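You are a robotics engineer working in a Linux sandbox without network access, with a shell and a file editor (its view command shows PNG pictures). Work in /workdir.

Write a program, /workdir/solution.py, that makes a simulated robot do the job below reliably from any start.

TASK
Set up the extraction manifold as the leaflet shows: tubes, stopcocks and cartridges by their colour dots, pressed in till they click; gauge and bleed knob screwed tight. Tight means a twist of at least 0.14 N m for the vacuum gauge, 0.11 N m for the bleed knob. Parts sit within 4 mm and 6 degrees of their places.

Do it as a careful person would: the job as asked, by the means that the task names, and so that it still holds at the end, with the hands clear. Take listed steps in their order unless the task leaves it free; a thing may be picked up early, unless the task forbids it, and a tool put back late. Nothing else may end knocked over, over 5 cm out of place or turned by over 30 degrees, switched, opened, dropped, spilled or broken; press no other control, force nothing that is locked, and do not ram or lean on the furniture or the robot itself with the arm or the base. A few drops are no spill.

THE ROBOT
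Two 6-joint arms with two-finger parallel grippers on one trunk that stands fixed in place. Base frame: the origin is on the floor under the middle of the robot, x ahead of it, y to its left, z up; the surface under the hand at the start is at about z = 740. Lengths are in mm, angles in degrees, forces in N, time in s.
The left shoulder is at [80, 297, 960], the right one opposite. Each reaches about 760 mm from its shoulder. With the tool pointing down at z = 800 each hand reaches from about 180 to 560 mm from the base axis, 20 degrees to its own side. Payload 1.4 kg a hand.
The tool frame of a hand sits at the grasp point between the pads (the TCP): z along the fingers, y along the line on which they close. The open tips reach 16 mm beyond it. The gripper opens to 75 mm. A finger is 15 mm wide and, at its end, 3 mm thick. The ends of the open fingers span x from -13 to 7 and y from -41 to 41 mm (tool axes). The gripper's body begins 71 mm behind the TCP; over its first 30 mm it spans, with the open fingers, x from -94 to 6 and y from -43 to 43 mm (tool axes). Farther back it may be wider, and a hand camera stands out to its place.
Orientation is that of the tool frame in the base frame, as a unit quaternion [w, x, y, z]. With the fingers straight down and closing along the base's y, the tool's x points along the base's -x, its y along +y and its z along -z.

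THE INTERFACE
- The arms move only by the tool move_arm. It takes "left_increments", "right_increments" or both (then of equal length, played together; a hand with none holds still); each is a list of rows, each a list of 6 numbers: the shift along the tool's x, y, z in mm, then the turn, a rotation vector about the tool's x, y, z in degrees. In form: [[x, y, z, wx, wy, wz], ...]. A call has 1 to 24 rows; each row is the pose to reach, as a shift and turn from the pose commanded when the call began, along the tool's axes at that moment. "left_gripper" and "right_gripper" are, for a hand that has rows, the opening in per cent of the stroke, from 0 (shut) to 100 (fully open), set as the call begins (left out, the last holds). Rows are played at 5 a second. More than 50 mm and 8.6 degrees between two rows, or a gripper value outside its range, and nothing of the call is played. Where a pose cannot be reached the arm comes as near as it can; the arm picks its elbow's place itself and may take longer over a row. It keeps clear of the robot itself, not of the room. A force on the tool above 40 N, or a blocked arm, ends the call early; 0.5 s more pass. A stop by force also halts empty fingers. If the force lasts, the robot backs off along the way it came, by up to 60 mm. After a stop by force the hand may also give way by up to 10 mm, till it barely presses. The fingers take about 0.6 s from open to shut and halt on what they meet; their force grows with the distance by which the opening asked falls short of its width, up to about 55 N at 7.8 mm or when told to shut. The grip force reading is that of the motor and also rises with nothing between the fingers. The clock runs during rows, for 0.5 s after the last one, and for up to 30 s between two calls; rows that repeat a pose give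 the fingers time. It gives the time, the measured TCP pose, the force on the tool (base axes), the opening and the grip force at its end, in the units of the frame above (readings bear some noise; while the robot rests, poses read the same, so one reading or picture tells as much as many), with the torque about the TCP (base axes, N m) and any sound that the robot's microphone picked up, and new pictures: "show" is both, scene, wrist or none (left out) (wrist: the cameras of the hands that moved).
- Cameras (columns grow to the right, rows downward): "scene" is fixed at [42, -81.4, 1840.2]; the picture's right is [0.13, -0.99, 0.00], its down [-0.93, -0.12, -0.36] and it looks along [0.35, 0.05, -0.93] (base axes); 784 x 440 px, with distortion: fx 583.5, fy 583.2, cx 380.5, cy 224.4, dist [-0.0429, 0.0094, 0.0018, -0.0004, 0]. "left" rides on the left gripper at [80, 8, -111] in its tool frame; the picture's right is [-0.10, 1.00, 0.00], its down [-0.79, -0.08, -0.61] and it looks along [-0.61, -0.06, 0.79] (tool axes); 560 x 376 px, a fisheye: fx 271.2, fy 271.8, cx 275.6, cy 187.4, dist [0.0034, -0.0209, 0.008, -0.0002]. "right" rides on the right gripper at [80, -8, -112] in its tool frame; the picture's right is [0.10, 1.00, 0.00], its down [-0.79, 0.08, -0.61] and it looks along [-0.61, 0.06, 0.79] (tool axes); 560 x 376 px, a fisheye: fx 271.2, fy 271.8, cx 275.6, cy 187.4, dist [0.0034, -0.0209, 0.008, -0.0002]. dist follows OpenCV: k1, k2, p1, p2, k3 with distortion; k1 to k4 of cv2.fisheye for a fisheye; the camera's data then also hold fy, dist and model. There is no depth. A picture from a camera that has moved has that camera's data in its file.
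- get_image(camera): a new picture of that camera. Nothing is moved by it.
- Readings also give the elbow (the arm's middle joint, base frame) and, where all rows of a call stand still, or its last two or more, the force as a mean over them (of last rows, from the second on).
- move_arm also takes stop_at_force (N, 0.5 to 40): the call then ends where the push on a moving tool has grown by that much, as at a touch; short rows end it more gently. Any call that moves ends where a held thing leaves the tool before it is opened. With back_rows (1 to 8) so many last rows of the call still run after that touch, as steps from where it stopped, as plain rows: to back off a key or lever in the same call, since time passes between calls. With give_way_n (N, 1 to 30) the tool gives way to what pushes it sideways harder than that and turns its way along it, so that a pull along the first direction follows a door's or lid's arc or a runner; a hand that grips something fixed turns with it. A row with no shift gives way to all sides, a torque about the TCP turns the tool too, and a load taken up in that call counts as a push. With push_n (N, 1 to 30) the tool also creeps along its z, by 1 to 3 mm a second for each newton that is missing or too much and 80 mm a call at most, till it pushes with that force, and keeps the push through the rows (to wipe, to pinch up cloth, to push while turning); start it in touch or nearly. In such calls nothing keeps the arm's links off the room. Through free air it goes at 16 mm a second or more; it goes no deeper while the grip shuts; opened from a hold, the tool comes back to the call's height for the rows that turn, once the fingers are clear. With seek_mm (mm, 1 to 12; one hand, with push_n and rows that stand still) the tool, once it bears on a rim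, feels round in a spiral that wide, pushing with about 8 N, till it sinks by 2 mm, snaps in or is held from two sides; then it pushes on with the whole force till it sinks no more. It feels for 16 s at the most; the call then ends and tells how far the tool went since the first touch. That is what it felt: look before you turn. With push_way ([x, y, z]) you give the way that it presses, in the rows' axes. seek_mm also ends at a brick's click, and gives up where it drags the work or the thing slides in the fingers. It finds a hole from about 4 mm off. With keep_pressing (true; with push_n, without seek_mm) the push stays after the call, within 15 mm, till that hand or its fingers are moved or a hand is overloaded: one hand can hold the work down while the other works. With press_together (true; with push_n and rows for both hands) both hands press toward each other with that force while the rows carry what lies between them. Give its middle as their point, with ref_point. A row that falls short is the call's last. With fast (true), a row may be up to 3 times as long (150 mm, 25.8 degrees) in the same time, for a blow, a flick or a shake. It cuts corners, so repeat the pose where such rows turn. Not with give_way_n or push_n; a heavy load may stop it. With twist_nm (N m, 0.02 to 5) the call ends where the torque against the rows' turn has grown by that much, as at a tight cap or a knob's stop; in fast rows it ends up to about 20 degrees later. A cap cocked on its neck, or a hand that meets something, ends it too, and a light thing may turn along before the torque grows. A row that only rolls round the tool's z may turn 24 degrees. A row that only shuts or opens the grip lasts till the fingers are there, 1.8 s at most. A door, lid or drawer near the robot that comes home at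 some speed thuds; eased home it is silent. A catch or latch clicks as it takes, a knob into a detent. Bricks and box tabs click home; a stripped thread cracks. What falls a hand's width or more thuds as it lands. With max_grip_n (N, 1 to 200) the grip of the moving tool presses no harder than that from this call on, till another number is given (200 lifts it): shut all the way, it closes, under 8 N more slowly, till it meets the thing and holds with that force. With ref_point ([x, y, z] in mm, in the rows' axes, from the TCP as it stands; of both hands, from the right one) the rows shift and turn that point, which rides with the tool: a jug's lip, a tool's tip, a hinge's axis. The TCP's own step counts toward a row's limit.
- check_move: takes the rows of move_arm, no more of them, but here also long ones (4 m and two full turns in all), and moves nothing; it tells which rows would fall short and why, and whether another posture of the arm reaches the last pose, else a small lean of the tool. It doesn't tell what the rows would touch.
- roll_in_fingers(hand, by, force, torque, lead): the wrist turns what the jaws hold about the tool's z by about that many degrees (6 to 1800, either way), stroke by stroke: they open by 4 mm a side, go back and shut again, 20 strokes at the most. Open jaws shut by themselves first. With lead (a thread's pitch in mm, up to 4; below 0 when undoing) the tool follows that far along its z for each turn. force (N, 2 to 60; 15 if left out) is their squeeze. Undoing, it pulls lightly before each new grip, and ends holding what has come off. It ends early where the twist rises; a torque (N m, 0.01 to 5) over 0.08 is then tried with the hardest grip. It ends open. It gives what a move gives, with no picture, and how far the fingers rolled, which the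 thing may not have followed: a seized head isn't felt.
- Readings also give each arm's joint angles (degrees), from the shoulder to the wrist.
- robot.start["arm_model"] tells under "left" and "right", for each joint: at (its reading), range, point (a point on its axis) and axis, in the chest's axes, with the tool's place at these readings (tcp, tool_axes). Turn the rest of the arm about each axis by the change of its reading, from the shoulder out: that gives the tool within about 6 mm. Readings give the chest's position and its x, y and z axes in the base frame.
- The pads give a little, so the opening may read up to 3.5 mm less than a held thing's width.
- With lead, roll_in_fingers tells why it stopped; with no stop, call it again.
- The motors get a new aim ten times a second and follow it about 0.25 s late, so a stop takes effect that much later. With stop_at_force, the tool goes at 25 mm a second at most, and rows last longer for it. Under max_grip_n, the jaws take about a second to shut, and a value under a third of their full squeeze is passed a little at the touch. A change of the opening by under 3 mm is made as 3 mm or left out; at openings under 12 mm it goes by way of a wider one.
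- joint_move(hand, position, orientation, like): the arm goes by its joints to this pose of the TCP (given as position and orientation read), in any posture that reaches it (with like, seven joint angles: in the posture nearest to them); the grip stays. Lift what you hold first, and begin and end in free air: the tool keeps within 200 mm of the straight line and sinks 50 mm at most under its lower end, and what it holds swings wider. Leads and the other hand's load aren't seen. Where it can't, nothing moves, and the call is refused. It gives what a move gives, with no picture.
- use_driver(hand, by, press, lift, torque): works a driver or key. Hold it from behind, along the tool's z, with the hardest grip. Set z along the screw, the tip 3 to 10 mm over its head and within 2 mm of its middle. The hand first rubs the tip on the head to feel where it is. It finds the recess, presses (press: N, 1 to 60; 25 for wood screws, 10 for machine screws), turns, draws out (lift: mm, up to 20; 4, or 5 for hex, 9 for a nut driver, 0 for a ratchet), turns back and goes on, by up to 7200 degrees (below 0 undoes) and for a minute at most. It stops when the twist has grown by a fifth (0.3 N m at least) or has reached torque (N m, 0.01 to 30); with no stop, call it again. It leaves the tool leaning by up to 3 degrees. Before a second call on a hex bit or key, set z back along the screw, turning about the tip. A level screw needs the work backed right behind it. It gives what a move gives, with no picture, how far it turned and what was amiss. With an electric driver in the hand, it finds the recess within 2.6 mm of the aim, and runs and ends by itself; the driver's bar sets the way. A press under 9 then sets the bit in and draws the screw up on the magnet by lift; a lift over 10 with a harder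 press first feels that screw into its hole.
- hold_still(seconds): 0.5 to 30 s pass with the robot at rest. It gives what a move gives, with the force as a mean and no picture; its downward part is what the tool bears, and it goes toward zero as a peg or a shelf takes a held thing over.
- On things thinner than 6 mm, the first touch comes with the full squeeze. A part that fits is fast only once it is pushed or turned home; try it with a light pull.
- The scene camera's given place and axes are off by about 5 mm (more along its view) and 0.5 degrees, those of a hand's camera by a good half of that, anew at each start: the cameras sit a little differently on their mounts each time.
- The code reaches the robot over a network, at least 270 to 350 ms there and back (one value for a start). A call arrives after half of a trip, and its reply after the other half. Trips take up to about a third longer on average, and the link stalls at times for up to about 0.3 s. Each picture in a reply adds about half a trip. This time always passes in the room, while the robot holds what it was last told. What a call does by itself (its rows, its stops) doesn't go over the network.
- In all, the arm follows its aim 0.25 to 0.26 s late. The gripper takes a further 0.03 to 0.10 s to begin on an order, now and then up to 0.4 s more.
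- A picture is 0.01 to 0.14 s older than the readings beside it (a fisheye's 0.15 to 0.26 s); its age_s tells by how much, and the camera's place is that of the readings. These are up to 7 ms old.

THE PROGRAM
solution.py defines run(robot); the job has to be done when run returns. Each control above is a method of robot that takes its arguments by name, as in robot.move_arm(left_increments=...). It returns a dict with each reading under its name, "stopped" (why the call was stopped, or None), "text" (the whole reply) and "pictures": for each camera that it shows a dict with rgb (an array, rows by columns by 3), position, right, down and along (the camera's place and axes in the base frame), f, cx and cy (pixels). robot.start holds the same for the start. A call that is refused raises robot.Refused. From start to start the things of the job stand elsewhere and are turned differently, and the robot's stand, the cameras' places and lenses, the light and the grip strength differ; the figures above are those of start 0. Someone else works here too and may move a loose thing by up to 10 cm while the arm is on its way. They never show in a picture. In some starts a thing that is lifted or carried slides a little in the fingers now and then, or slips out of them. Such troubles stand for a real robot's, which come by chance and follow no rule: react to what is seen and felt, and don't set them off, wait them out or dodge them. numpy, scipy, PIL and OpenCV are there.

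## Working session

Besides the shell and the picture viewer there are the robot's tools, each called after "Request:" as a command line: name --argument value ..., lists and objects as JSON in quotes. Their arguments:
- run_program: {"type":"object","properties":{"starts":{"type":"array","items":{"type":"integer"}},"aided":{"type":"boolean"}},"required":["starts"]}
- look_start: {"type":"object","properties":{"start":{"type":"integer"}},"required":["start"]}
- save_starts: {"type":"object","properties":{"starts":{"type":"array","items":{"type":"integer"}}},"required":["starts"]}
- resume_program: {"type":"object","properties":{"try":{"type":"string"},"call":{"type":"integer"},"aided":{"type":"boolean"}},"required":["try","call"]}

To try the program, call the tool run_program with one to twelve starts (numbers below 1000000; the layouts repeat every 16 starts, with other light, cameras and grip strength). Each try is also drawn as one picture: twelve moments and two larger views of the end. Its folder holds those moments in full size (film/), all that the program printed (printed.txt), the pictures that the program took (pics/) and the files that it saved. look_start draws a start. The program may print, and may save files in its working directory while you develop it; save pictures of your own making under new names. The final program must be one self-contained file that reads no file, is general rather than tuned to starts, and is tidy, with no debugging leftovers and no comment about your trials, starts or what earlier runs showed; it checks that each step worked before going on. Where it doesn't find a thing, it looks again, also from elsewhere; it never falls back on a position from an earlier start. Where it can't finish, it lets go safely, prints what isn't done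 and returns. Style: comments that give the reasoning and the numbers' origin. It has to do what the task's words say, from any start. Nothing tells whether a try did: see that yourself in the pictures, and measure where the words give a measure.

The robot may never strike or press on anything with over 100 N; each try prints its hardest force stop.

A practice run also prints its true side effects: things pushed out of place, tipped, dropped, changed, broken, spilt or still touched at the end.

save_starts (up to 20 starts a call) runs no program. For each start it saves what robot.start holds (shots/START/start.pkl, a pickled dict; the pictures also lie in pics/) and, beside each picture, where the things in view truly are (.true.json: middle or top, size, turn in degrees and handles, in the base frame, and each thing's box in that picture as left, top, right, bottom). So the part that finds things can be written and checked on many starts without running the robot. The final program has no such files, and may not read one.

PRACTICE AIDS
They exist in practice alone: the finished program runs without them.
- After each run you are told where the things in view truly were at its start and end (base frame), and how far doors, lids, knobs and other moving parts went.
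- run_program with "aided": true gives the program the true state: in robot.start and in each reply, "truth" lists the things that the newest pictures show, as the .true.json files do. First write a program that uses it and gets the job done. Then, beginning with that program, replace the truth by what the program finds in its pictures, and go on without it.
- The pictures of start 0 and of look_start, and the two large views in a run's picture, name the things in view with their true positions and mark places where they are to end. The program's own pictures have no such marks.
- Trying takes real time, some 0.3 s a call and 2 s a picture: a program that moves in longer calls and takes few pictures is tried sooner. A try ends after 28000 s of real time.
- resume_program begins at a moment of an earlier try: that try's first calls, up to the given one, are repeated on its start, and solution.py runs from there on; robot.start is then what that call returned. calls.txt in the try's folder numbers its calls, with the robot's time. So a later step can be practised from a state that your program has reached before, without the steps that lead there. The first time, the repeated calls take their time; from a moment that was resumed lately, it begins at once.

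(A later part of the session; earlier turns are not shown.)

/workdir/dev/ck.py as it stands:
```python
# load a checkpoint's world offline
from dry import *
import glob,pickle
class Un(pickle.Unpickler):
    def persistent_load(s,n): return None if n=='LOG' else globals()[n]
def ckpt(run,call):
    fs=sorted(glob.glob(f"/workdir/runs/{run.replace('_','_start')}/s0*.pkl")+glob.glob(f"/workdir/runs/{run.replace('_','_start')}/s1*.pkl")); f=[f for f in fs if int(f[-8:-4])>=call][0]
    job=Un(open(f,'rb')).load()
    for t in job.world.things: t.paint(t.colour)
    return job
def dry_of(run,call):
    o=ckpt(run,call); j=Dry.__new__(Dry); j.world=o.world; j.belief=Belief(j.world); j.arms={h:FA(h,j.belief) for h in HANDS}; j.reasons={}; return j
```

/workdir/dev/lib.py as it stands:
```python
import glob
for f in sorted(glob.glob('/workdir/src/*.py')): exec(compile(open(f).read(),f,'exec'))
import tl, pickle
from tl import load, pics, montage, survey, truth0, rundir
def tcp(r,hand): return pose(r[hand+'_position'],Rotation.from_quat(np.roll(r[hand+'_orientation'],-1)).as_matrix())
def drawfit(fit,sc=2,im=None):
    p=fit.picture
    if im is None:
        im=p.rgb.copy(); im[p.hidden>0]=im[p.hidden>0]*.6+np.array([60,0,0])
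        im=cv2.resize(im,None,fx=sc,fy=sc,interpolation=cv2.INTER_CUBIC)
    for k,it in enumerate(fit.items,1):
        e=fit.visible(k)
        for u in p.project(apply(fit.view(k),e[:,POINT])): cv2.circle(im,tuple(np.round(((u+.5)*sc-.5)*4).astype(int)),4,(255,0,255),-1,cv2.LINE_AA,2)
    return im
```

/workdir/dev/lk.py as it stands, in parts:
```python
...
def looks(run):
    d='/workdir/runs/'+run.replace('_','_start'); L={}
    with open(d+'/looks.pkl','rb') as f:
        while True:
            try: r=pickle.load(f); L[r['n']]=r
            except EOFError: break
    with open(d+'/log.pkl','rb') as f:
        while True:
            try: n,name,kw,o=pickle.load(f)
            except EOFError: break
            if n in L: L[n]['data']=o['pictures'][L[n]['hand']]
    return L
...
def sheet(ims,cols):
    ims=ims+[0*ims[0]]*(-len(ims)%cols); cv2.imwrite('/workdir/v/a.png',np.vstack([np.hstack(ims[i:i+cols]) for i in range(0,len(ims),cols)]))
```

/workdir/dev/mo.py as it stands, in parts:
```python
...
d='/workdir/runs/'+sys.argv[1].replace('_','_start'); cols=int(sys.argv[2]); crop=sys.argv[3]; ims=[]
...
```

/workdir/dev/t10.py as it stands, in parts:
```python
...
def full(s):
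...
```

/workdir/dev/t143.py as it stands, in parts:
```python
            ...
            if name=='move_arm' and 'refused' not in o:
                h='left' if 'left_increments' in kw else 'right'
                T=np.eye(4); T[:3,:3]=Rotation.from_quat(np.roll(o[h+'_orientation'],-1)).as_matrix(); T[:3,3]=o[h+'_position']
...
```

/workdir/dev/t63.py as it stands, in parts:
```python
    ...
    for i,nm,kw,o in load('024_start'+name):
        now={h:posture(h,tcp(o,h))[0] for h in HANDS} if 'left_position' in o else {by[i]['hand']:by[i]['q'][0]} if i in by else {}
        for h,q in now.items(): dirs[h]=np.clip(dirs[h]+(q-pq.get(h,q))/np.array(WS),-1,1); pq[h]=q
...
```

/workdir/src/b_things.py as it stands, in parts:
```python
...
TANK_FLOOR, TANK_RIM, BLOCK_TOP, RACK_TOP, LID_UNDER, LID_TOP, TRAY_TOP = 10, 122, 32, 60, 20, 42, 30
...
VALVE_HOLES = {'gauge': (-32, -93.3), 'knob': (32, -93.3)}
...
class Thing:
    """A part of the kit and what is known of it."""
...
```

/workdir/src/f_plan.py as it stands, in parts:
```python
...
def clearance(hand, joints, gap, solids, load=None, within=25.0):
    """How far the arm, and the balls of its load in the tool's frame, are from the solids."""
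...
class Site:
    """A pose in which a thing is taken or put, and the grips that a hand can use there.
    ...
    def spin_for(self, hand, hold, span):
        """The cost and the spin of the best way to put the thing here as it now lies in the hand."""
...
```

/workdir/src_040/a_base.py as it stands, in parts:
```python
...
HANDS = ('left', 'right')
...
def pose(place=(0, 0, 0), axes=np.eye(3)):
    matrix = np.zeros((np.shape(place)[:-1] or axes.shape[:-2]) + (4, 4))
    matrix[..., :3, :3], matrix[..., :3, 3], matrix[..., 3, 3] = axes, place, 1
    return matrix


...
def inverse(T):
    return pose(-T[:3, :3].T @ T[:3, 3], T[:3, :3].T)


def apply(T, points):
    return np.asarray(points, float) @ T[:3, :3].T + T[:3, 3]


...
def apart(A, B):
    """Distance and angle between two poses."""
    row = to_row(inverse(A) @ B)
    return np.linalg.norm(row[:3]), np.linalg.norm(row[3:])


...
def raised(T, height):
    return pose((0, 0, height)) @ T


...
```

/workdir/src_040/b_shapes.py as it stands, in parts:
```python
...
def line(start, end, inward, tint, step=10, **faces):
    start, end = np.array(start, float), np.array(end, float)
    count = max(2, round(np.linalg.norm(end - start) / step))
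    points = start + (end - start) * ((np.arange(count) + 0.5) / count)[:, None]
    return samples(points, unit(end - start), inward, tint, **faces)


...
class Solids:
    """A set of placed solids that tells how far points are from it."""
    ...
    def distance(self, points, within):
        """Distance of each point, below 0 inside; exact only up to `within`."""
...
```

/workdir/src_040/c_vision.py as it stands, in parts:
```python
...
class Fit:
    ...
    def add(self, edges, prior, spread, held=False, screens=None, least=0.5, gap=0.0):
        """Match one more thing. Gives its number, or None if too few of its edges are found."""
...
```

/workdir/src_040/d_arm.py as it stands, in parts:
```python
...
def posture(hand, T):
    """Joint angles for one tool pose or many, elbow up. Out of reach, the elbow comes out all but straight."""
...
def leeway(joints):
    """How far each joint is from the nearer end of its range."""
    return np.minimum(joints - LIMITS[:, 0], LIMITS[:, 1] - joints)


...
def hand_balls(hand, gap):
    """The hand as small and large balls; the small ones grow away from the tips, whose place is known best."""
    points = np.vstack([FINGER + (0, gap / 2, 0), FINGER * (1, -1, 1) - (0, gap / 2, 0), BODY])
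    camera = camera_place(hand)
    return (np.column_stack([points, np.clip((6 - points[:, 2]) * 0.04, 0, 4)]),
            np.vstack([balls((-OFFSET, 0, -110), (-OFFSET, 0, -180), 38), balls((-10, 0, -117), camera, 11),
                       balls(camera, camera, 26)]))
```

```bash
cd /workdir; sed -n '/^class Arm/,$p' src/g_belief.py
```

```text
class Arm:
    """One arm, moved by true poses: what the belief knows of its error is allowed for."""

    def __init__(self, robot, hand, belief):
        self.robot, self.hand, self.belief = robot, hand, belief
        self.load = self.hold = self.grasp = self.width = self.span = self.doubts = None
        self.refuge, self.heard, self.joints, self.lag = 0.0, '', np.zeros(6), 0.0
        self.note(robot.start)
        self.aim = self.read
        self.mount = self.given_mount = inverse(self.read) @ Picture(robot.start['pictures'][hand]).place

    def sense(self, read):
        """Take in a reading of the pose. No weight loads the first joint, so the arm trails its motor by its play."""
        joints = posture(self.hand, read)
        self.read, self.joints, self.lag = read, joints, np.clip(self.lag + joints[0] - self.joints[0], -PLAY, PLAY)

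    def trailing(self, lag):
        return spun(2, -SIDE[self.hand] * lag, shoulder(self.hand)) @ pose(-shoulder(self.hand))

    def note(self, reply):
        quaternion = np.roll(reply[self.hand + '_orientation'], -1)
        self.sense(pose(reply[self.hand + '_position'], Rotation.from_quat(quaternion).as_matrix()))
        self.gap = reply[self.hand + '_finger_gap']
        self.force = np.array(reply[self.hand + '_wrist_force'])
        self.torque = np.array(reply[self.hand + '_ft_torque'])
        self.stopped, self.text = reply.get('stopped'), reply.get('text', '')
        self.heard += self.text.partition('heard')[2]

    def place(self):
        return self.trailing(self.lag) @ self.read @ self.belief.error(self.hand, self.joints)

    def view(self):
        return View(self, self.robot.get_image(camera=self.hand)['pictures'][self.hand])

    def calibrate(self, views):
        """Find the camera's place on the hand from the open fingers, the one sharp thing in a mean."""
        picture = Picture({**views[0].data, 'rgb': np.mean([view.data['rgb'] for view in views], 0)})
        fit = Fit(picture, pose(), self.given_mount, [0] * 6)
        if fit.add(finger_outline(), pose(), [2.5, 2.5, 3, 0.3, 0.3, 0.3], held=True):
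            self.mount = inverse(fit.view(1))

    def play(self, rows, opening=None, **options):
        """One call of move_arm; False if it was stopped. `aim` keeps count of the commanded pose."""
        if opening is not None:
            options[self.hand + '_gripper'] = float(np.clip(100 * opening / STROKE, 0, 100))
        try:
            self.note(self.robot.move_arm(**{self.hand + '_increments': np.round(rows, 3).tolist()}, **options))
        except self.robot.Refused as refusal:
            raise Trouble(f'a move was refused: {refusal}') from refusal
        short = 'out of reach' in self.text
        if short or self.stopped and 'stop_at_force' not in options:
            self.aim = self.read
        else:
            # A touch leaves the aim on the rows' line, as far as the tool got.
            way, got = rows[-1][:3], to_row(inverse(self.aim) @ self.read)[:3]
            self.aim = self.aim @ from_row(rows[-1] * (np.clip(way @ got / (way @ way + 1e-6), 0, 1) if self.stopped else 1))
        if self.load and self.gap < self.width - PAD_GIVE:
            raise Trouble(f'the {self.lose().name} slipped out')
        if short:
            raise Trouble(f'the {self.hand} arm falls short')
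        return not self.stopped

    def follow(self, poses, trust=1.0, wait=False, **options):
        """Go through true poses; False if stopped.

        Friction leaves the hand about 1 mm behind its aim. Going on the same way the lag stays, so
        the rows count from the reading (trust 1); going to and fro they count from the aim (0).
        """
        self.aim = self.aim @ from_row(trust * to_row(inverse(self.aim) @ self.read))
        for first in range(0, len(poses), 23):
            # A first row that stands still lasts until the fingers are there.
            joints, lag, last = self.joints - self.lag * np.eye(6)[0], self.lag, np.zeros(6)
            rows = [last] * (wait and not first)
            for T in poses[first:first + 23]:
                swing = joints[0]
                for _ in range(2):
                    joints = np.clip(posture(self.hand, T @ inverse(self.belief.error(self.hand, joints))), *RANGES.T)
                # To swing the arm at all, its motor first has to cross the play.
                lag = np.clip(lag + 4 * (joints[0] - swing), -PLAY, PLAY)
                step = to_row(inverse(self.aim @ from_row(last)) @ self.trailing(-lag) @ links(self.hand, joints)[6])
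                last = to_row(from_row(last) @ from_row(within_a_row(step)))
                rows.append(last)
            if not self.play(rows, **options):
                return False
        return True

    def line(self, T, step=8.0, **options):
        start = self.place()
        row = to_row(inverse(start) @ T)
        count = int(max(np.linalg.norm(row[:3]), 3 * np.linalg.norm(row[3:])) / step) + 1
        return self.follow([start @ from_row(row * (k + 1) / count) for k in range(count)], **options)

    def swing(self, end, **options):
        """A straight move of the joints that starts and ends softly."""
        start = posture(self.hand, self.place())
        length, angle = sweep(self.hand, start, end)
        count = int(max(length / 26, angle / 5)) + 3
        shares = (1 - np.cos(np.pi * np.arange(1, count + 1) / count)) / 2
        if not self.follow([links(self.hand, start + (end - start) * share)[6] for share in shares], 0.4, **options):
            raise Trouble(f'the {self.hand} arm was stopped on its way')

    def grip(self, opening, **options):
        self.play(np.zeros((1, 6)), opening, **options)

    def relax(self):
        """Take off what the hand still presses with."""
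        if apart(self.aim, self.read)[0] > 2:
            self.follow([self.place()] * int(apart(self.aim, self.read)[1] / 8 + 1), 0)

    def bear(self, force):
        """One step toward pushing the held thing straight down with a force; False if it was stopped.

        The wrist is far softer than the shoulder, so a plain move down would lever the thing sideways.
        Instead each joint makes up most of what its torque lacks for an upright force at the thing's foot.
        """
        back, joints = self.read[:3, :3].T, posture(self.hand, self.aim)
        wanted = force * back @ EZ
        lack = np.r_[back @ self.force - wanted, 1000 * back @ self.torque - np.cross(self.hold[:3, 3], wanted)]
        joints = np.clip(joints + 0.8 * stretch(self.hand, self.joints, lack), *RANGES.T)
        excess = max(1, *np.divide(apart(self.read, links(self.hand, joints)[6]), OVERREACH))
        joints = self.joints + (joints - self.joints) / excess
        return self.play([within_a_row(to_row(inverse(self.aim) @ links(self.hand, joints)[6]))] * 2)

    def press(self, most, rim=np.inf):
        """Press the held thing down, harder by steps and one more after it has snapped, and ease off. True if it has.

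        It is given up on if three light pushes have not got its foot below the height `rim`.
        """
        start, self.heard = (self.place() @ self.hold)[:3, 3], ''
        for force in range(8, most + 1, 3):
            snapped, stopped = 'snap' in self.heard, not self.bear(force)
            # The links bend, so the readings sink by 0.3 to 0.8 mm a newton; more means that it has slid off.
            foot = (self.place() @ self.hold)[:3, 3]
            slid = np.hypot(*(foot - start)[:2]) > 7 + 0.35 * force or start[2] - foot[2] > 10 + 0.8 * force
            if snapped or stopped or slid or force > 11 and foot[2] + 0.3 * self.force[2] > rim:
                break
        for _ in range(6):
            if self.force[2] > 3:
                self.bear(max(self.force[2] - 14, -2))
        return 'snap' in self.heard

    def take(self, thing, hold, width, span):
        """Note that a thing is in the hand: its pose there, its width between the pads and at its widest."""
        self.load, self.hold, self.grasp, self.width, self.span, self.doubts = thing, hold, hold, width, span, 0
        thing.holder, thing.seat, thing.vouched = self, None, False

    def lose(self):
        """Note that the held thing is no longer in the hand."""
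        thing, self.load = self.load, None
        thing.pose, thing.holder, thing.astray = self.place() @ self.hold, None, True
        return thing

    def withdraw(self):
        """Straight up to the height at which the last travel ended, which is in free air."""
        rise, self.refuge = self.refuge - self.place()[2, 3], 0.0
        if rise > 5:
            self.relax()
            self.line(raised(self.place(), rise))
```

```bash
cd /workdir/dev; W=170 ./ov.sh 040_161 'seize knob|put knob|release'| head -12; sed -n 95,146p ../src/d_arm.py; cat > t162.py <<'EOF'
from lk import *
np.set_printoptions(precision=1,suppress=True)
run='040_161'; L=looks(run); j=dry_of(run,170); w=j.world
for n in (187,198,205,214):
    r=L[n]
    for t in w.things:
        if t.name in r['things']: t.pose=r['things'][t.name][0]
    site=Site(w,w.knob,w.tank,pose((*VALVE_HOLES['knob'],BLOCK_TOP)),0)
    T=raised(r['tool'],805-r['tool'][2,3]); q=posture('right',T)
    print(n,'tool in tank',(inverse(w.tank.pose)@T)[:3].T.ravel(),q,leeway(q).min())
    for gap in (0,24,32):
        b=hand_balls('right',gap)[0]; d=site.others.distance(apply(T,b[:,:3]),30); k=(d-b[:,3]).argmin(); print('  ',gap,round(clearance('right',q,gap,site.others),1),b[k],round(d[k],1))
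    c,s=site.spin_for('right',r['hold'],26); print('  cost',c)
EOF
OMP_NUM_THREADS=1 python t162.py; python mo.py 040_161 3 0.5 187 198 214
```

```text
[82] >> release off [1. -0.7 0.6] tilt 0.8
[171] >> seize knob@bench[347.7 -398.1 740. ] right lean20 tilt0 h22
[181] >> put knob@tank[32. -93.3 32. ]
[283] >> put knob@bench[355. -405. 740.]
[292] >> release off [-0. -0.1 0. ] tilt 0.3
[294] >> seize knob@bench[355. -405.1 740. ] right lean35 tilt0 h22
[302] >> put knob@tank[32. -93.3 32. ]
[342] >> release off [1.1 -0.2 1. ] tilt 0.4
[602] >> release off [-0.1 0.5 0.1] tilt 0.1
[625] >> release off [-0.2 1. -1.3] tilt 0.1
[651] >> release off [-0.5 0.1 -1.3] tilt 0.2
[672] >> release off [0.7 -0.7 -1.4] tilt 0.2


def finger_outline():
    """The open fingers' outline as their own camera sees it: slanted back, outer side, tip."""
    edges = []
    for side in (1, -1):
        for start, end, inward, step in (((-8.9, 37.35, 12), (-41.4, 37.35, -36), EY, 3),
                                         ((8.4, 38.7, 12), (8.5, 43.5, -15), -EY, 2.5),
                                         ((8.5, 43.5, -15), (8.7, 55.7, -45), -EY, 2.5),
                                         ((5.6, 38.1, 16), (5.6, 39.4, 16), -EX - EZ, 1)):
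            mirror = np.array([1, side, 1])
            edges.append(line(mirror * start, mirror * end, mirror * inward, -LIGHT, step, least=-1))
    return np.vstack(edges)


def box_points(x, y, z, step):
    axes = [np.linspace(low, high, int((high - low) / step) + 2) for low, high in (x, y, z)]
    points = np.stack(np.meshgrid(*axes), -1).reshape(-1, 3)
    return points[((points == points.min(0)) | (points == points.max(0))).any(1)]


def balls(start, end, radius):
    count = int(np.linalg.norm(np.subtract(end, start)) / radius * 1.5) + 1
    return np.column_stack([np.linspace(start, end, count), np.full(count, radius)])


FINGER = finger_points()
BODY = box_points((-94, 6), (-43, 43), (-92, -62), 11)
# The forearm and the wrist's motors, in the frames of their links.
ARM_BALLS = {2: np.vstack([balls((0, 0, 0), (60, 0, 60), 50), balls((60, 0, 60), (245, 0, 60), 45)]),
             3: np.vstack([balls((10, 0, 0), (74, 0, 0), 42), balls((68, 0, 40), (68, 0, 72), 42)])}


def skin(solids):
    """Points on the surface of these solids, as balls without a radius."""
    parts = []
    for T, half, rounded in solids:
        points = box_points(*zip(-half, half), 12 if half.max() > 60 else 7)
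        if rounded:
            points[:, :2] *= rounded / np.maximum(np.hypot(*points[:, :2].T), rounded)[:, None]
        parts.append(apply(T, points))
    return np.pad(np.vstack(parts), ((0, 0), (0, 1)))


@functools.cache
def hand_balls(hand, gap):
    """The hand as small and large balls; the small ones grow away from the tips, whose place is known best."""
    points = np.vstack([FINGER + (0, gap / 2, 0), FINGER * (1, -1, 1) - (0, gap / 2, 0), BODY])
    camera = camera_place(hand)
    return (np.column_stack([points, np.clip((6 - points[:, 2]) * 0.04, 0, 4)]),
            np.vstack([balls((-OFFSET, 0, -110), (-OFFSET, 0, -180), 38), balls((-10, 0, -117), camera, 11),
                       balls(camera, camera, 26)]))
187 tool in tank [  0.2  -0.9  -0.4  -1.   -0.2  -0.   -0.1   0.4  -0.9  32.3 -94.3  64.2] [ 35.2  12.7 134.1  13.1  97.7  20. ] 40.90774584697621
   0 8.5 [-54.8 -24.1 -43.    2. ] 10.5
   24 6.5 [-54.8 -36.1 -43.    2. ] 8.5
   32 5.8 [-54.8 -40.1 -43.    2. ] 7.8
  cost 4.534128876325184
198 tool in tank [  0.2  -0.9  -0.3  -1.   -0.2  -0.   -0.    0.3  -0.9  32.8 -95.   64.3] [ 35.1  14.1 131.8  16.4  97.6  20.2] 43.21739678028982
   0 6.9 [-54.8 -24.1 -43.    2. ] 8.9
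   24 5.0 [-54.8 -36.1 -43.    2. ] 6.9
   32 4.3 [-54.8 -40.1 -43.    2. ] 6.3
  cost 17.817769661011255
205 tool in tank [  0.2  -1.   -0.2  -1.   -0.2  -0.   -0.    0.2  -1.   32.  -95.9  64.3] [ 34.3  17.2 126.9  22.7  95.4  19.5] 48.12070527131273
   0 2.7 [-54.8 -24.1 -43.    2. ] 4.6
   24 0.5 [-54.8 -36.1 -43.    2. ] 2.5
   32 -0.2 [-54.8 -40.1 -43.    2. ] 1.8
  cost 5.268673442949664
214 tool in tank [  0.2  -0.9  -0.3  -1.   -0.2   0.   -0.1   0.3  -1.   32.5 -95.2  64.3] [ 34.4  15.1 130.1  18.6  96.   19.8] 44.89713718820204
   0 4.9 [-54.8 -24.1 -43.    2. ] 6.9
   24 2.9 [-54.8 -36.1 -43.    2. ] 4.8
   32 2.2 [-54.8 -40.1 -43.    2. ] 4.1
  cost 5.252180436551276
```

View /workdir/v/a.png

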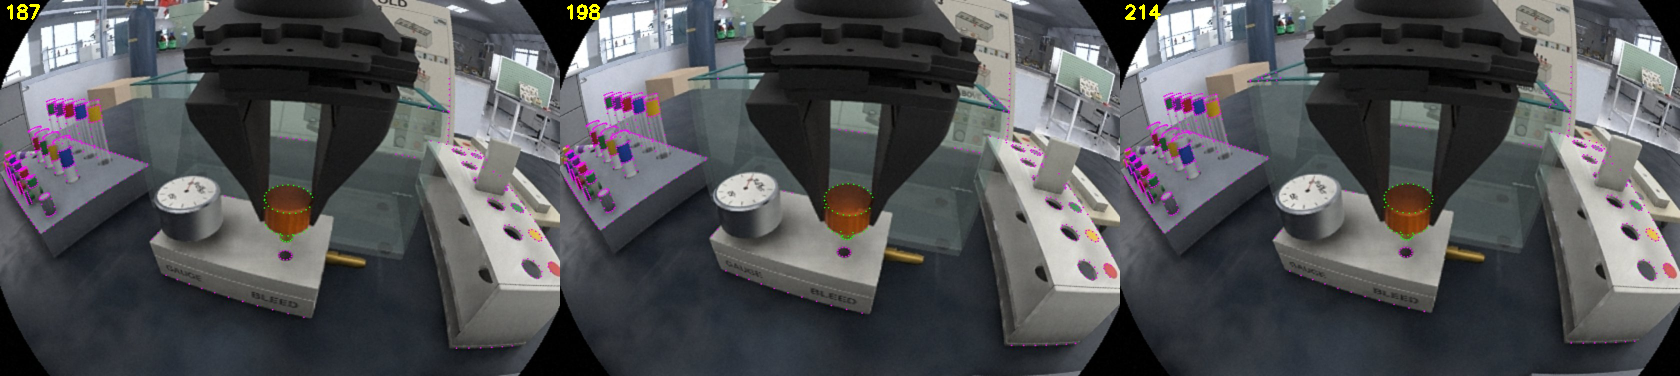

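```bash
cd /workdir/dev; sed -n 76,94p ../src/d_arm.py; cat > t163.py <<'EOF'
# hand vs tank distance against horizontal torque, all calls
from lk import *
import sys,os
out=[]
for d in sorted(glob.glob('/workdir/runs/03[469]_start*')+glob.glob('/workdir/runs/040_start*')):
    run=os.path.basename(d).replace('_start','_')
    L={}
    with open(d+'/looks.pkl','rb') as f:
        while True:
            try: r=pickle.load(f); L[r['n']]=r
            except EOFError: break
    E={}; read={}; tank=None
    with open(d+'/log.pkl','rb') as f:
        while True:
            try: n,name,kw,o=pickle.load(f)
            except EOFError: break
            if 'left_position' in o and name!='get_image':
                for h in HANDS: read[h]=pose(o[h+'_position'],Rotation.from_quat(np.roll(o[h+'_orientation'],-1)).as_matrix())
            if n in L:
                r=L[n]; E[r['hand']]=(inverse(read[r['hand']])@r['tool'],read[r['hand']],r['load'])
                if 'tank' in r['things']: tank=r['things']['tank'][0]
                if 'lid' in r['things'] and r['things']['lid'][2]>0: break
            if name=='move_arm' and tank is not None:
                h='left' if 'left_increments' in kw else 'right'
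                if h in E and apart(E[h][1],read[h])[0]<110 and 'left_position' in o:
                    T=inverse(tank)@read[h]@E[h][0]
                    if np.abs(T[:2,3]).max()<150: out.append((run,n,h,T,o[h+'_finger_gap'],np.array(o[h+'_wrist_force'])@tank[:3,:3],np.array(o[h+'_ft_torque'])@tank[:3,:3],E[h][2],bool(o.get('stopped'))))
pickle.dump(out,open('near.pkl','wb')); print(len(out))
EOF
OMP_NUM_THREADS=1 python t163.py; cat > t164.py <<'EOF'
from lk import *
np.set_printoptions(precision=1,suppress=True,linewidth=200)
out=pickle.load(open('near.pkl','rb')); S=Solids(Thing('tank').clear); R=[]
for run,n,h,T,gap,F,M,load,st in out:
    b=hand_balls(h,round(gap))[0]; d=S.distance(apply(T,b[:,:3]),20); k=d.argmin()
    if d[k]<16: R.append((run,n,d[k],b[k,:3],np.hypot(*M[:2]),load,st,gap,F,M))
for lo in range(0,16,2):
    for part,f in (('back',lambda p:p[0]<-20 and p[2]>-60),('body',lambda p:p[2]<=-60),('front',lambda p:p[0]>=-20 and p[2]>-60)):
        m=np.array([r[4] for r in R if lo<=r[2]<lo+2 and f(r[3])])
        if len(m): print(lo,part,len(m),(m>0.15).sum(),end=' | ')
    print()
seen=set()
for r in R:
    if r[4]>0.18 and (r[0],r[5]) not in seen and r[5] in ('knob','gauge',None):
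        seen.add((r[0],r[5])); print(r[0],r[1],round(r[2],1),r[3],r[5],r[6],r[7],r[8],r[9]*100)
EOF
OMP_NUM_THREADS=1 python t164.py
```

```text
    joints, force = posture(hand, T), T[:3, :3].T @ force
    return links(hand, joints + stretch(hand, joints, np.r_[force, np.cross(point, force)]))[6]


def within_a_row(step):
    """A row may be 50 mm and 8.6 degrees from the one before."""
    return step / max(1, np.linalg.norm(step[:3]) / 49, np.linalg.norm(step[3:]) / 8.4)


def finger_points():
    """The skin of a finger from its pad at y = 0, as the other hand's camera showed it: a wedge."""
    points = []
    for z in (16, 13, 10, 6, 2, -2, -7, -12, -18, -24, -30, -36, -43, -50, -56, -62):
        far = np.interp(z, (-62, -47, 16), (-94, -58, -7))
        thick = np.interp(z, (-46, -35, -24, -4, 16), (26, 19, 13, 6.5, 2.7))
        xs = np.linspace(far, 7.5, int((7.5 - far) / (4 if z > -10 else 7)) + 2)
        points += [(x, y, z) for x in xs for y in (0, thick)]
        points += [(x, y, z) for x in (far, 7.5) for y in np.arange(5, thick - 2, 6)]
    return np.array(points)
10551
0 back 1 0 | 0 front 24 3 | 
2 back 14 3 | 2 body 2 0 | 2 front 60 2 | 
4 back 183 75 | 4 body 23 9 | 4 front 161 0 | 
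6 back 859 173 | 6 body 313 119 | 6 front 178 1 | 
8 back 1050 127 | 8 body 248 128 | 8 front 95 6 | 
10 back 337 100 | 10 body 148 77 | 10 front 85 13 | 
12 back 381 56 | 12 body 121 55 | 12 front 129 6 | 
14 back 304 50 | 14 body 128 30 | 14 front 533 3 | 
034_100 100 11.8 [-49.1  39.6 -36. ] gauge False 40.5 [-0.3  0.1 -3.4] [ 26. -34.   2.]
034_100 119 12.5 [-44.2  36.8 -30. ] None False 40.8 [-0.6 -1.  -1.2] [ 14. -12.   5.]
034_100 158 13.0 [-54.8 -36.6 -43. ] knob True 25.0 [ 0.6 -0.1  4.3] [-25.8 -15.3   2.1]
034_101 225 13.9 [-54.8  36.6 -43. ] knob False 24.7 [ 3.2 -2.1  0.8] [25.2 25.1  4.9]
034_101 238 12.2 [  6. -43. -62.] None False 25.0 [-3.5 -1.1  6.7] [ -5.1 -23.8   2.1]
034_103 74 6.0 [-54.8 -44.1 -43. ] gauge True 40.5 [-1.7 -0.9  1. ] [  6.9 -17.7  -4. ]
034_103 203 14.3 [  6. -43. -62.] None False 24.8 [-1.5  1.6  2.6] [-14.3 -15.7   2. ]
034_104 76 10.4 [-54.8 -44.6 -43. ] gauge True 40.7 [-1.1  0.6  2.1] [-19.  -16.2   0. ]
034_104 95 8.1 [-49.1  40.1 -36. ] None False 41.0 [ 1.2 -0.6  1.5] [-16. -16.   8.]
034_105 79 11.3 [-54.8 -45.1 -43. ] gauge True 42.2 [-0.4 -0.1 -1.4] [  7.1 -17.9  -1. ]
034_105 182 15.5 [-49.1  32.1 -36. ] None False 24.8 [ 1.9 -1.3 -2.3] [19.2  0.9  4. ]
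034_106 75 15.8 [-65.2 -46.5 -50. ] gauge True 40.9 [-2.2 -2.7 -0.9] [ 13.4 -23.3  -2.9]
034_106 107 14.9 [-79.6  46.5 -56. ] None False 41.2 [-5.  -5.8  8. ] [27.5 -8.4  3.1]
034_109 82 11.0 [-54.8  44.6 -43. ] gauge False 40.8 [-1.1 -1.8 -1.5] [ 14.2 -38.6   0.1]
034_109 145 9.3 [-54.8 -36.1 -43. ] knob False 24.5 [ 0.5 -4.  -0.1] [18.7 -4.  -1. ]
034_110 76 10.0 [-54.8 -44.6 -43. ] gauge True 40.6 [ 1.6 -3.7  3.4] [30.5 17.1  0. ]
034_110 114 5.5 [-49.1  40.1 -36. ] None False 41.3 [ 2.7 -0.1 -0. ] [-4.8 31.9 50. ]
034_111 79 11.4 [  7.5 -46.5 -50. ] gauge False 41.1 [-1.5 -2.1  0.8] [ -7.9 -32.3   4. ]
034_111 92 7.9 [-54.8  44.6 -43. ] None False 41.1 [ 2.8 -2.1  6.3] [10.9 30.4 -1. ]
034_111 245 13.2 [-54.8  36.6 -43. ] knob False 24.8 [0.3 0.3 1.3] [-24.3 -24.7   1. ]
034_97 76 11.2 [-54.8  44.6 -43. ] gauge False 40.8 [-1.3  1.5  0.7] [-32.1 -58.9   3. ]
034_97 190 12.4 [-65.2  38.5 -50. ] knob True 24.8 [ 0.7 -0.9 -2.4] [11.5 20.2  1. ]
034_97 202 11.4 [  6. -43. -62.] None False 25.1 [ 0.3 -2.   2.1] [14.2 17.   2. ]
034_98 81 12.4 [-49.1 -39.6 -36. ] gauge True 40.5 [ 0.2 -1.4  0.1] [16.9 10.9  2. ]
034_98 115 10.3 [-54.8  44.6 -43. ] None False 41.2 [-2.3 -2.5  1.8] [-22.3   1.6  -4. ]
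034_98 147 15.9 [  6. -43. -62.] knob False 24.7 [ 1.4 -0.8  9. ] [ 7.  29.9  6. ]
034_99 214 11.3 [-54.8 -36.6 -43. ] knob True 24.9 [ 2.4 -3.1 -0.4] [33.2 33.8 -4.1]
034_99 236 14.2 [-49.1  32.1 -36. ] None False 25.1 [ 0.4  1.1 -0.1] [  9.9 -23.    3. ]
036_107 76 12.0 [-54.8 -44.6 -43. ] gauge True 40.8 [-1.9 -0.1  1.7] [13.3 14.9  1. ]
036_107 98 10.1 [-54.8  44.6 -43. ] None False 40.8 [-1.3 -2.   1.1] [-21.3  -2.2   2. ]
036_107 148 12.7 [-54.8 -36.1 -43. ] knob False 24.4 [-0.3  1.4  4.4] [-19.9   1.6   2. ]
036_108 80 11.4 [-65.2  46.  -50. ] gauge True 40.5 [ 2.7 -2.8  0.1] [20.3 30.2  2. ]
036_115 165 12.4 [-54.8 -36.6 -43. ] knob True 25.0 [-0.5  1.5  2. ] [-15.  14.   2.]
036_115 186 11.1 [-49.1  32.1 -36. ] None False 24.7 [ 0.3  0.6 -0.3] [ -9.  -25.    1.1]
036_116 144 11.5 [-54.8 -36.6 -43. ] knob True 24.8 [ 1.3 -1.   1.3] [-6.3 16.9  2. ]
036_120 77 10.3 [-54.8 -44.6 -43. ] gauge True 40.6 [ 2.3 -2.5  0.2] [14.7 39.   2. ]
036_120 95 10.5 [-49.1  40.1 -36. ] None False 41.1 [-0.5  1.1 -0.5] [-13.3 -28.9  -1. ]
036_121 80 10.4 [-54.8 -44.6 -43. ] gauge False 40.9 [-1.6  0.5  8.9] [ -0.7 -33.1  -4.9]
036_122 77 13.1 [-65.2 -46.5 -50. ] gauge False 41.0 [1.9 1.7 7.7] [-20.8  41.7   4.8]
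036_122 140 11.6 [-54.8 -36.6 -43. ] knob True 24.8 [-1.1  0.5  1.1] [ -4.8 -17.4   2.1]
036_126 74 8.5 [-54.8 -44.6 -43. ] gauge False 40.6 [ 0.9 -0.9  6.1] [11.8 13.6  6. ]
036_126 94 5.7 [-49.1  40.1 -36. ] None False 41.3 [-0.9  0.8  1.3] [-18.2  -0.7   5. ]
036_131 191 9.1 [-49.1  32.1 -36. ] None False 25.0 [1.5 0.5 0.3] [ -3.1 -21.    1. ]
036_136 80 11.2 [-54.8 -44.1 -43. ] gauge False 40.5 [ 0.6 -1.3  0.2] [16.9 19.1  4. ]
036_136 95 8.3 [-49.1  40.1 -36. ] None False 41.1 [ 0.8 -0.7 -0.1] [ -3.7 -22.3   4. ]
036_96 79 5.7 [-54.8 -44.1 -43. ] gauge True 40.3 [-0.2  0.7  1. ] [17.5 -7.4  0. ]
039_137 85 10.1 [-49.1 -39.6 -36. ] gauge False 40.1 [ 0.5 -2.7  0.9] [23.7  5.4 -3. ]
039_138 77 14.1 [-65.2 -46.5 -50. ] gauge True 40.8 [-0.1  0.1  0.6] [ 10.4 -23.5  -2.9]
039_138 110 13.3 [-79.6  46.5 -56. ] None False 41.3 [-4.3 -5.9  7.2] [15.5 -9.1  3. ]
039_140 75 7.8 [-54.8 -44.1 -43. ] gauge False 40.4 [-0.2  1.1  4. ] [ -2.8 -21.9  -3. ]
039_142 73 10.0 [-54.8 -44.1 -43. ] gauge True 40.5 [ 1.  -1.6  0.8] [21.6 10.2  3. ]
039_142 101 4.9 [-49.1  40.1 -36. ] None False 41.0 [1.3 0.3 0.1] [-17.2  -7.8   3. ]
039_143 85 8.2 [  7.5 -46.5 -50. ] gauge False 40.6 [ 1.7 -2.3 -0.3] [23.3 21.7  2. ]
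039_143 101 6.1 [-54.8  44.6 -43. ] None False 40.9 [-3.3 -1.7  0.3] [  9.6 -17.7   6. ]
039_143 240 12.3 [-54.8  36.1 -43. ] knob False 24.4 [-2.1 -1.4 -3.1] [  9.7 -20.7   3. ]
039_145 75 7.3 [-54.8 -44.6 -43. ] gauge False 40.8 [-3.1  1.1  5.6] [ -4.4 -62.8   1. ]
039_145 209 5.2 [-54.8 -36.1 -43. ] knob True 24.5 [-1.2 -0.9  1.6] [19.5 -7.4 -2. ]
039_145 366 9.3 [-47.8  36.6 -43. ] None False 24.8 [-1.8 -0.5  6. ] [ 0.2 19.   3. ]
039_146 77 10.1 [-54.8 -44.1 -43. ] gauge True 40.5 [ 0.2 -1.6  7.3] [-21.8 -38.7   1. ]
039_146 109 8.9 [-54.8  44.6 -43. ] None False 41.0 [ 0.5  0.6 -0.3] [ -5.8 -19.8   5. ]
039_147 162 14.4 [-7.  23.2 16. ] None False 41.2 [ 2.   3.4 -0.1] [-26.   -0.4   3. ]
039_147 203 10.4 [-54.8 -36.6 -43. ] knob False 24.6 [-0.9  2.4  4.4] [-20.1  -3.4  -2. ]
039_149 77 15.7 [-54.8  44.6 -43. ] gauge True 41.0 [ 0.1 -0.4  5.1] [-25.   29.7  -5. ]
039_149 102 12.6 [  7.5 -46.5 -50. ] None False 41.0 [ 1.3  0.1 -0.4] [-16.8 -13.7   4. ]
039_149 174 6.2 [-54.8 -36.6 -43. ] knob False 24.7 [ 0.3 -3.1  5.7] [45.9 -7.6 -9. ]
039_150 182 15.6 [-54.8  36.1 -43. ] knob False 24.4 [-1.3  0.9  4.5] [ 15.  -32.6  -4.9]
039_151 98 10.0 [-40.9 -44.6 -43. ] gauge True 41.0 [ 1.8 -1.7  0.4] [14.8 21.8 -6. ]
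039_152 78 8.6 [-54.8 -44.6 -43. ] gauge False 40.6 [ 0.9 -0.3  6.5] [ 3.6 23.3 -0. ]
039_152 94 9.4 [-49.1  40.1 -36. ] None False 41.2 [ 0.5 -0.9  0.3] [ -8.6 -22.6   3. ]
040_153 80 11.1 [-65.2 -47.5 -50. ] gauge True 43.2 [-1.5 -1.  -3.3] [  8.5 -33.1   0. ]
040_153 171 15.2 [-49.1  32.1 -36. ] None False 25.0 [ 1.   1.6 -0.7] [-23.7 -13.4   2. ]
040_154 80 12.7 [-65.2  46.5 -50. ] gauge False 40.9 [-1.4 -1.7  4.4] [  2.5 -23.9   5.1]
040_154 142 12.4 [-54.8 -36.6 -43. ] knob False 24.9 [-2.1  2.   8.6] [-23.8 -18.7   0.1]
040_155 149 8.2 [-54.8  44.6 -43. ] None False 40.9 [ 0.3 -0.6 -0.7] [ -5.6 -18.6   3. ]
040_155 196 12.4 [-54.8 -36.1 -43. ] knob True 24.4 [ 1.9 -1.3 -0.8] [12.2 14.1  7. ]
040_156 76 8.4 [-54.8 -44.1 -43. ] gauge False 40.5 [-0.3 -0.8  5.6] [-21.1  -2.2   2. ]
040_157 98 15.8 [-54.8  44.6 -43. ] None False 41.0 [ 0.7 -0.7  1.4] [-5.2 17.6  3.9]
040_157 139 13.4 [-54.8 -36.6 -43. ] knob False 24.8 [ 3.6 -1.6  5.8] [15.5 46.7 -0.1]
040_158 139 14.0 [-47.8  44.1 -43. ] gauge True 40.3 [ 3.6  1.6 -4.4] [  5.7 -18.9  -2. ]
040_158 171 4.3 [-49.1  40.1 -36. ] None False 40.9 [-0.1  0.  -0.5] [-15.  -15.3  -3. ]
040_159 80 10.4 [  7.5 -46.5 -50. ] gauge False 40.7 [ 0.4 -0.1  3.4] [-16.3   9.5   1. ]
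040_159 99 8.0 [-54.8  44.6 -43. ] None False 41.1 [ 3.1 -2.7  2.3] [13.2 26.4  6. ]
040_159 235 6.7 [-54.8  36.1 -43. ] knob False 24.2 [-0.8 -1.2  0.7] [  8.9 -30.7   1. ]
040_160 78 7.5 [-54.8 -44.6 -43. ] gauge True 40.6 [ 1.9 -2.2  2.5] [28.6 18.8  1. ]
040_160 98 14.7 [-54.8  44.6 -43. ] None False 41.0 [-1.7 -0.5  4.4] [ -4.7 -21.7   6. ]
040_160 151 11.8 [-54.8 -36.6 -43. ] knob False 24.6 [ 2.4 -0.9  5.8] [ 7.4 19.5 -3. ]
040_161 78 7.0 [-54.8 -44.6 -43. ] gauge False 40.7 [ 1.6 -1.3  0. ] [16.3 17.9 -5. ]
040_161 211 5.4 [-54.8 -36.1 -43. ] knob True 24.3 [-0.2 -1.   3. ] [ 21.3 -11.5  -1. ]
040_161 356 10.4 [  6. -43. -62.] None False 25.1 [ 2.1 -2.2 -0.5] [21.1 15.6  4. ]
040_164 115 13.9 [-49.1  40.1 -36. ] gauge False 40.6 [-0.6 -1.1 -1.9] [40.   1.3  4. ]
040_164 176 10.2 [-54.8 -36.6 -43. ] knob False 24.9 [ 1.6 -1.1 -0.8] [23.8 14.3  4. ]
040_167 71 7.8 [-54.8 -44.1 -43. ] gauge False 40.3 [-0.7  0.2  7.1] [ -9.2 -16.5  -0.9]
040_167 168 11.6 [  6. -43. -62.] knob True 24.5 [ 0.8 -2.4 -2.9] [35.4 15.5 -0.1]
040_167 178 14.6 [  6. -43. -62.] None False 24.8 [-0.8 -0.4  6.9] [-30.5 -12.2  -2. ]
040_170 88 14.5 [-65.2  46.5 -50. ] gauge False 40.8 [-1.9 -3.4  0. ] [ 40.7 -25.5   4.1]
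040_170 151 12.6 [-54.8 -36.6 -43. ] knob False 24.8 [ 0.   1.4 -0. ] [ 6.3 25.5  6.9]
```

```bash
cd /workdir/dev; cat > t164.py <<'EOF'
from lk import *
np.set_printoptions(precision=1,suppress=True,linewidth=200)
out=pickle.load(open('near.pkl','rb')); S=Solids(Thing('tank').clear); R=[]
for run,n,h,T,gap,F,M,load,st in out:
    if abs(T[1,3]+93)>25: continue
    width=41 if T[0,3]<0 else 25
    if gap<width+5: continue
    b=hand_balls(h,round(gap))[0]; d=S.distance(apply(T,b[:,:3]),20); k=d.argmin()
    if d[k]<16: R.append((run,n,d[k],b[k,:3],np.hypot(*M[:2]),load,st,gap,F,M))
for lo in range(0,14,1):
    for part,f in (('back',lambda p:p[0]<-20 and p[2]>-60),('body',lambda p:p[2]<=-60),('front',lambda p:p[0]>=-20 and p[2]>-60)):
        m=np.array([r[9][0] for r in R if lo<=r[2]<lo+1 and f(r[3])])
        if len(m): print(lo,part,len(m),(m>0.12).sum(),round(m.mean(),3),end=' | ')
    print()
seen=set()
for r in R:
    if r[9][0]>0.14 and r[2]<9 and (r[0],r[5]) not in seen:
        seen.add((r[0],r[5])); print(r[0],r[1],round(r[2],1),r[3],r[6],r[7],r[8],r[9]*100)
EOF
OMP_NUM_THREADS=1 python t164.py | head -40
```

```text
0 front 2 0 -0.025 | 
1 front 2 0 -0.016 | 
2 back 3 0 -0.009 | 2 front 4 0 -0.001 | 
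3 back 2 0 -0.03 | 3 front 4 0 -0.002 | 
4 back 3 0 0.021 | 4 front 9 0 -0.006 | 
5 back 16 3 0.05 | 5 front 59 0 0.0 | 
6 back 155 14 0.031 | 6 front 61 0 0.007 | 
7 back 370 14 0.025 | 7 front 11 0 0.006 | 
8 back 511 4 0.007 | 8 front 5 0 0.017 | 
9 back 227 0 0.005 | 9 front 6 0 -0.011 | 
10 back 29 0 -0.002 | 10 body 1 0 -0.03 | 10 front 5 0 -0.012 | 
11 back 18 0 -0.01 | 11 front 6 0 0.002 | 
12 back 35 0 -0.002 | 12 front 25 0 -0.014 | 
13 back 77 0 -0.004 | 13 body 3 0 -0.01 | 13 front 24 0 -0.006 | 
034_111 167 6.7 [-54.8 -48.1 -43. ] False 47.7 [-0.8 -1.   2.1] [25.2 -4.1 -4. ]
039_143 194 6.9 [-54.8 -48.1 -43. ] False 48.2 [1.5 1.6 2.9] [ 16.5 -15.5  -3. ]
040_159 162 7.5 [-54.8 -48.1 -43. ] False 48.2 [-0.2 -0.3  0.7] [14.2 -5.6 -9. ]
040_161 83 7.8 [-54.8  52.6 -43. ] False 57.4 [ 1.9 -2.8  4.2] [52.3 32.5  5. ]
```

```bash
cd /workdir/dev; cat > t165.py <<'EOF'
# where, in the tool frame, did the tank's rim come?  red: with torque, green: without
from lk import *
out=pickle.load(open('near.pkl','rb'))
rim=np.vstack([np.c_[np.arange(-118,118,1.),np.full(236,y),np.full(236,122)] for y in (-45.2,-38,38,45.2)])
ims=[np.full((420,420,3),255,np.uint8) for _ in range(8)]
bands=[(-40,-26),(-26,-15),(-15,0),(0,0.1),(0,15),(15,26),(26,40)]
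px=lambda x,z:(int((x+100)*4),int((z+85)*4))
for pas in (0,1):
  for run,n,h,T,gap,F,M,load,st in out:
    if abs(T[1,3]+93)>25 or gap<(41 if T[0,3]<0 else 25)+5: continue
    hit=M[0]>0.11
    if (pas==0 and M[0]>0.03) or (pas==1 and not hit): continue
    p=apply(inverse(T),rim); y=np.sign(p[:,1])*np.maximum(np.abs(p[:,1])-gap/2,0)
    for k,yy in enumerate((-26,-18,-10,-2,2,10,18,26)):
        for q in p[np.abs(y-yy)<.5]: cv2.circle(ims[k],px(q[0],q[2]),2 if hit else 1,(0,0,255) if hit else (0,160,0),-1)
for im,yy in zip(ims,(-26,-18,-10,-2,2,10,18,26)):
    cv2.polylines(im,[np.array([px(*p) for p in ((-94,-62),(-58,-47),(-7,16))])],False,(0,0,0)); cv2.line(im,px(-94,-71),px(-7,16),(255,0,0)); cv2.putText(im,str(yy),(5,400),0,.8,(0,0,0),2)
sheet(ims,4)
EOF
OMP_NUM_THREADS=1 python t165.py
```

```text
(no output)
```

View /workdir/v/a.png

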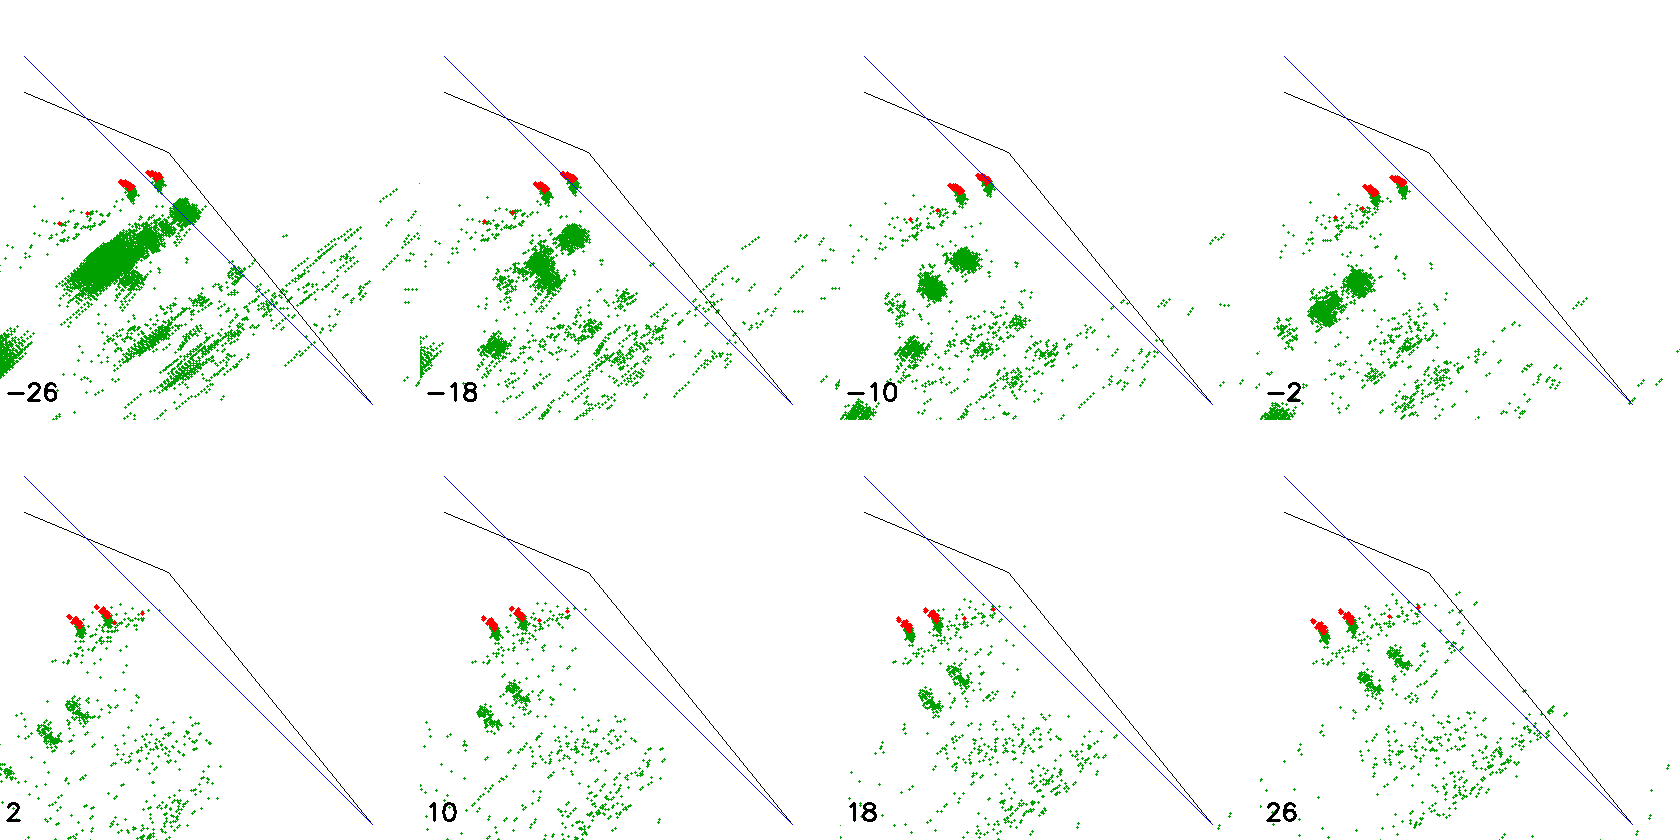

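```bash
cd /workdir/dev; sed -n 13,80p dry.py
```

```text
class FA(Arm):
    def __init__(s,hand,belief):
        s.hand,s.belief=hand,belief; s.load=s.hold=s.grasp=None; s.refuge=0; s.heard=''; s.gap=75; s.joints=PARKED.astype(float); s.read=s.aim=links(hand,s.joints)[6]; s.torque=np.zeros(3); s.n=0; s.rows=0; s.lag=0.
        s.mount=pose((80,0,-111))
    def play(s,rows,opening=None,**o):
        s.aim=s.aim@from_row(np.array(rows[-1],float)); s.sense(s.aim); s.n+=1; s.rows+=len(rows)
        if leeway(s.joints).min()<-1: OUT.append(f'LIMIT{leeway(s.joints).min():.0f}')
        if opening is not None: s.gap=opening or WIDTH[0]
        s.heard+='snap'; return True
    def view(s): return None
    def press(s,f): s.heard+='snap'
WIDTH=[0]; OUT=[]
class Dry(Job):
    def __init__(s,n):
        s.world=world_of(n); s.belief=Belief(s.world); s.arms={h:FA(h,s.belief) for h in HANDS}; s.reasons={}
    def survey(s): pass
    def match(s,*a): return None,s.world.things
    def confirm(s,*a): pass
    def start_thread(s,arm,site): Job.start_thread(s,arm,site); arm.line(raised(arm.place(),-9)); return True
    def click_home(s,arm,site): arm.line(raised(arm.place(),-3)); arm.load.done=True; return True
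    def seize(s,arm,site,n):
        t=site.table; WIDTH[0]=t.width[n]; s.c=site.best(arm.hand,t.key[n])[0]
        OUT.append(f"{site.thing.kind[:3]}:{arm.hand[0]}{t.lean[n]:.0f}"+(f"t{t.tilt[n]:.0f}" if t.tilt[n] else '')+(f"h{t.height[n]:.0f}" if site.thing.kind in('cartridge','gauge','knob') else ''))
        Job.seize(s,arm,site,n)
    def put(s,arm,site):
        c=site.spin_for(arm.hand,arm.hold,arm.span)[0]+s.c
        OUT[-1]+=(f"({c:.0f})" if c>14 else '')+('' if site.seat in(s.world.tank,s.world.lid) or (site.seat is s.world.rack and abs(site.local[0,3]-PORTS[site.thing.colour])<1) else '>'+(site.seat.kind if site.seat else f'bench{site.at[:2,3]}^{site.at[2,2]:.0f}'))
        OUT[-1]+=f's{site.slide}' if site.slide else ''
        Job.put(s,arm,site)
    def lower(s,arm,T,step): arm.line(raised(T,4) if arm.load else T,step)
    def screw(s,t):
        w=s.world; hole=pose((*VALVE_HOLES[t.kind],BLOCK_TOP-THREADS[t.kind][1]))
        h,f,a=best_stroke(Site(w,t,w.tank,hole)); OUT.append(f'screw:{h[0]}{a}@{np.degrees(np.arcsin(-f[2,0])):.0f}'); t.done=True; t.pose=w.tank.pose@hole
    def fetch(s,site): WIDTH[0]=30; OUT.append('fetch'); Job.fetch(s,site); t=site.thing; t.pose=spun(2,heading(t.pose[:,2]),t.pose[:3,3]*(1,1,0)+BENCH*EZ)@RESTS[t.kind][np.random.randint(len(RESTS[t.kind]))]
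    def relocate(s,t,sites=()): t.astray=False
    def attempt(s,step,things):
        r=Job.attempt(s,step,things); OUT.append('|'); return r
_bd=best_drag
def best_drag(w,site):
    r=_bd(w,site); OUT.append('drag:'+(f"{r[0][0]}{'hook' if r[2] else 'pinch'}x{r[1][0,3]:.0f}L{np.degrees(np.arcsin(-r[1][2,0])):.0f}t{np.degrees(np.arcsin(r[1][2,1])):.0f}{r[3][:2]}" if r else 'NONE')); return r
import lib; lib.best_drag=best_drag
_fw=find_way
WAYS=[]
def find_way(hand,start,end,gap,solids,opening=None,load=None,harm=None):
    t=time.time(); w=_fw(hand,start,end,gap,solids,opening,load,harm)
    if harm:
        P=np.array([links(hand,a+(b-a)*s)[6] for a,b in zip(w,w[1:]) for s in np.linspace(0,1,15)]); z=np.array([apply(T,load[:,:3])[:,2].min()-BENCH for T in P]); WAYS.append((P,z))
        if VERB: OUT.append(f'<{len(w)-1}l z{z.max():.0f} {time.time()-t:.0f}s>')
    return w
VERB=1; lib.find_way=find_way
_ti=Trouble.__init__
def ti(s,m): OUT.append(f'!{m}!'); Exception.__init__(s,m)
Trouble.__init__=ti
if __name__=='__main__':
  for n in map(int,sys.argv[1:]):
    OUT.clear(); t0=time.time(); j=Dry(n)
    try: j.assemble(); j.finish()
    except Exception: traceback.print_exc()
    print(n,' '.join(OUT)[:1500],f"[{time.time()-t0:.0f}s {sum(a.n for a in j.arms.values())} calls {sum(a.rows for a in j.arms.values())} rows]",flush=True)
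```

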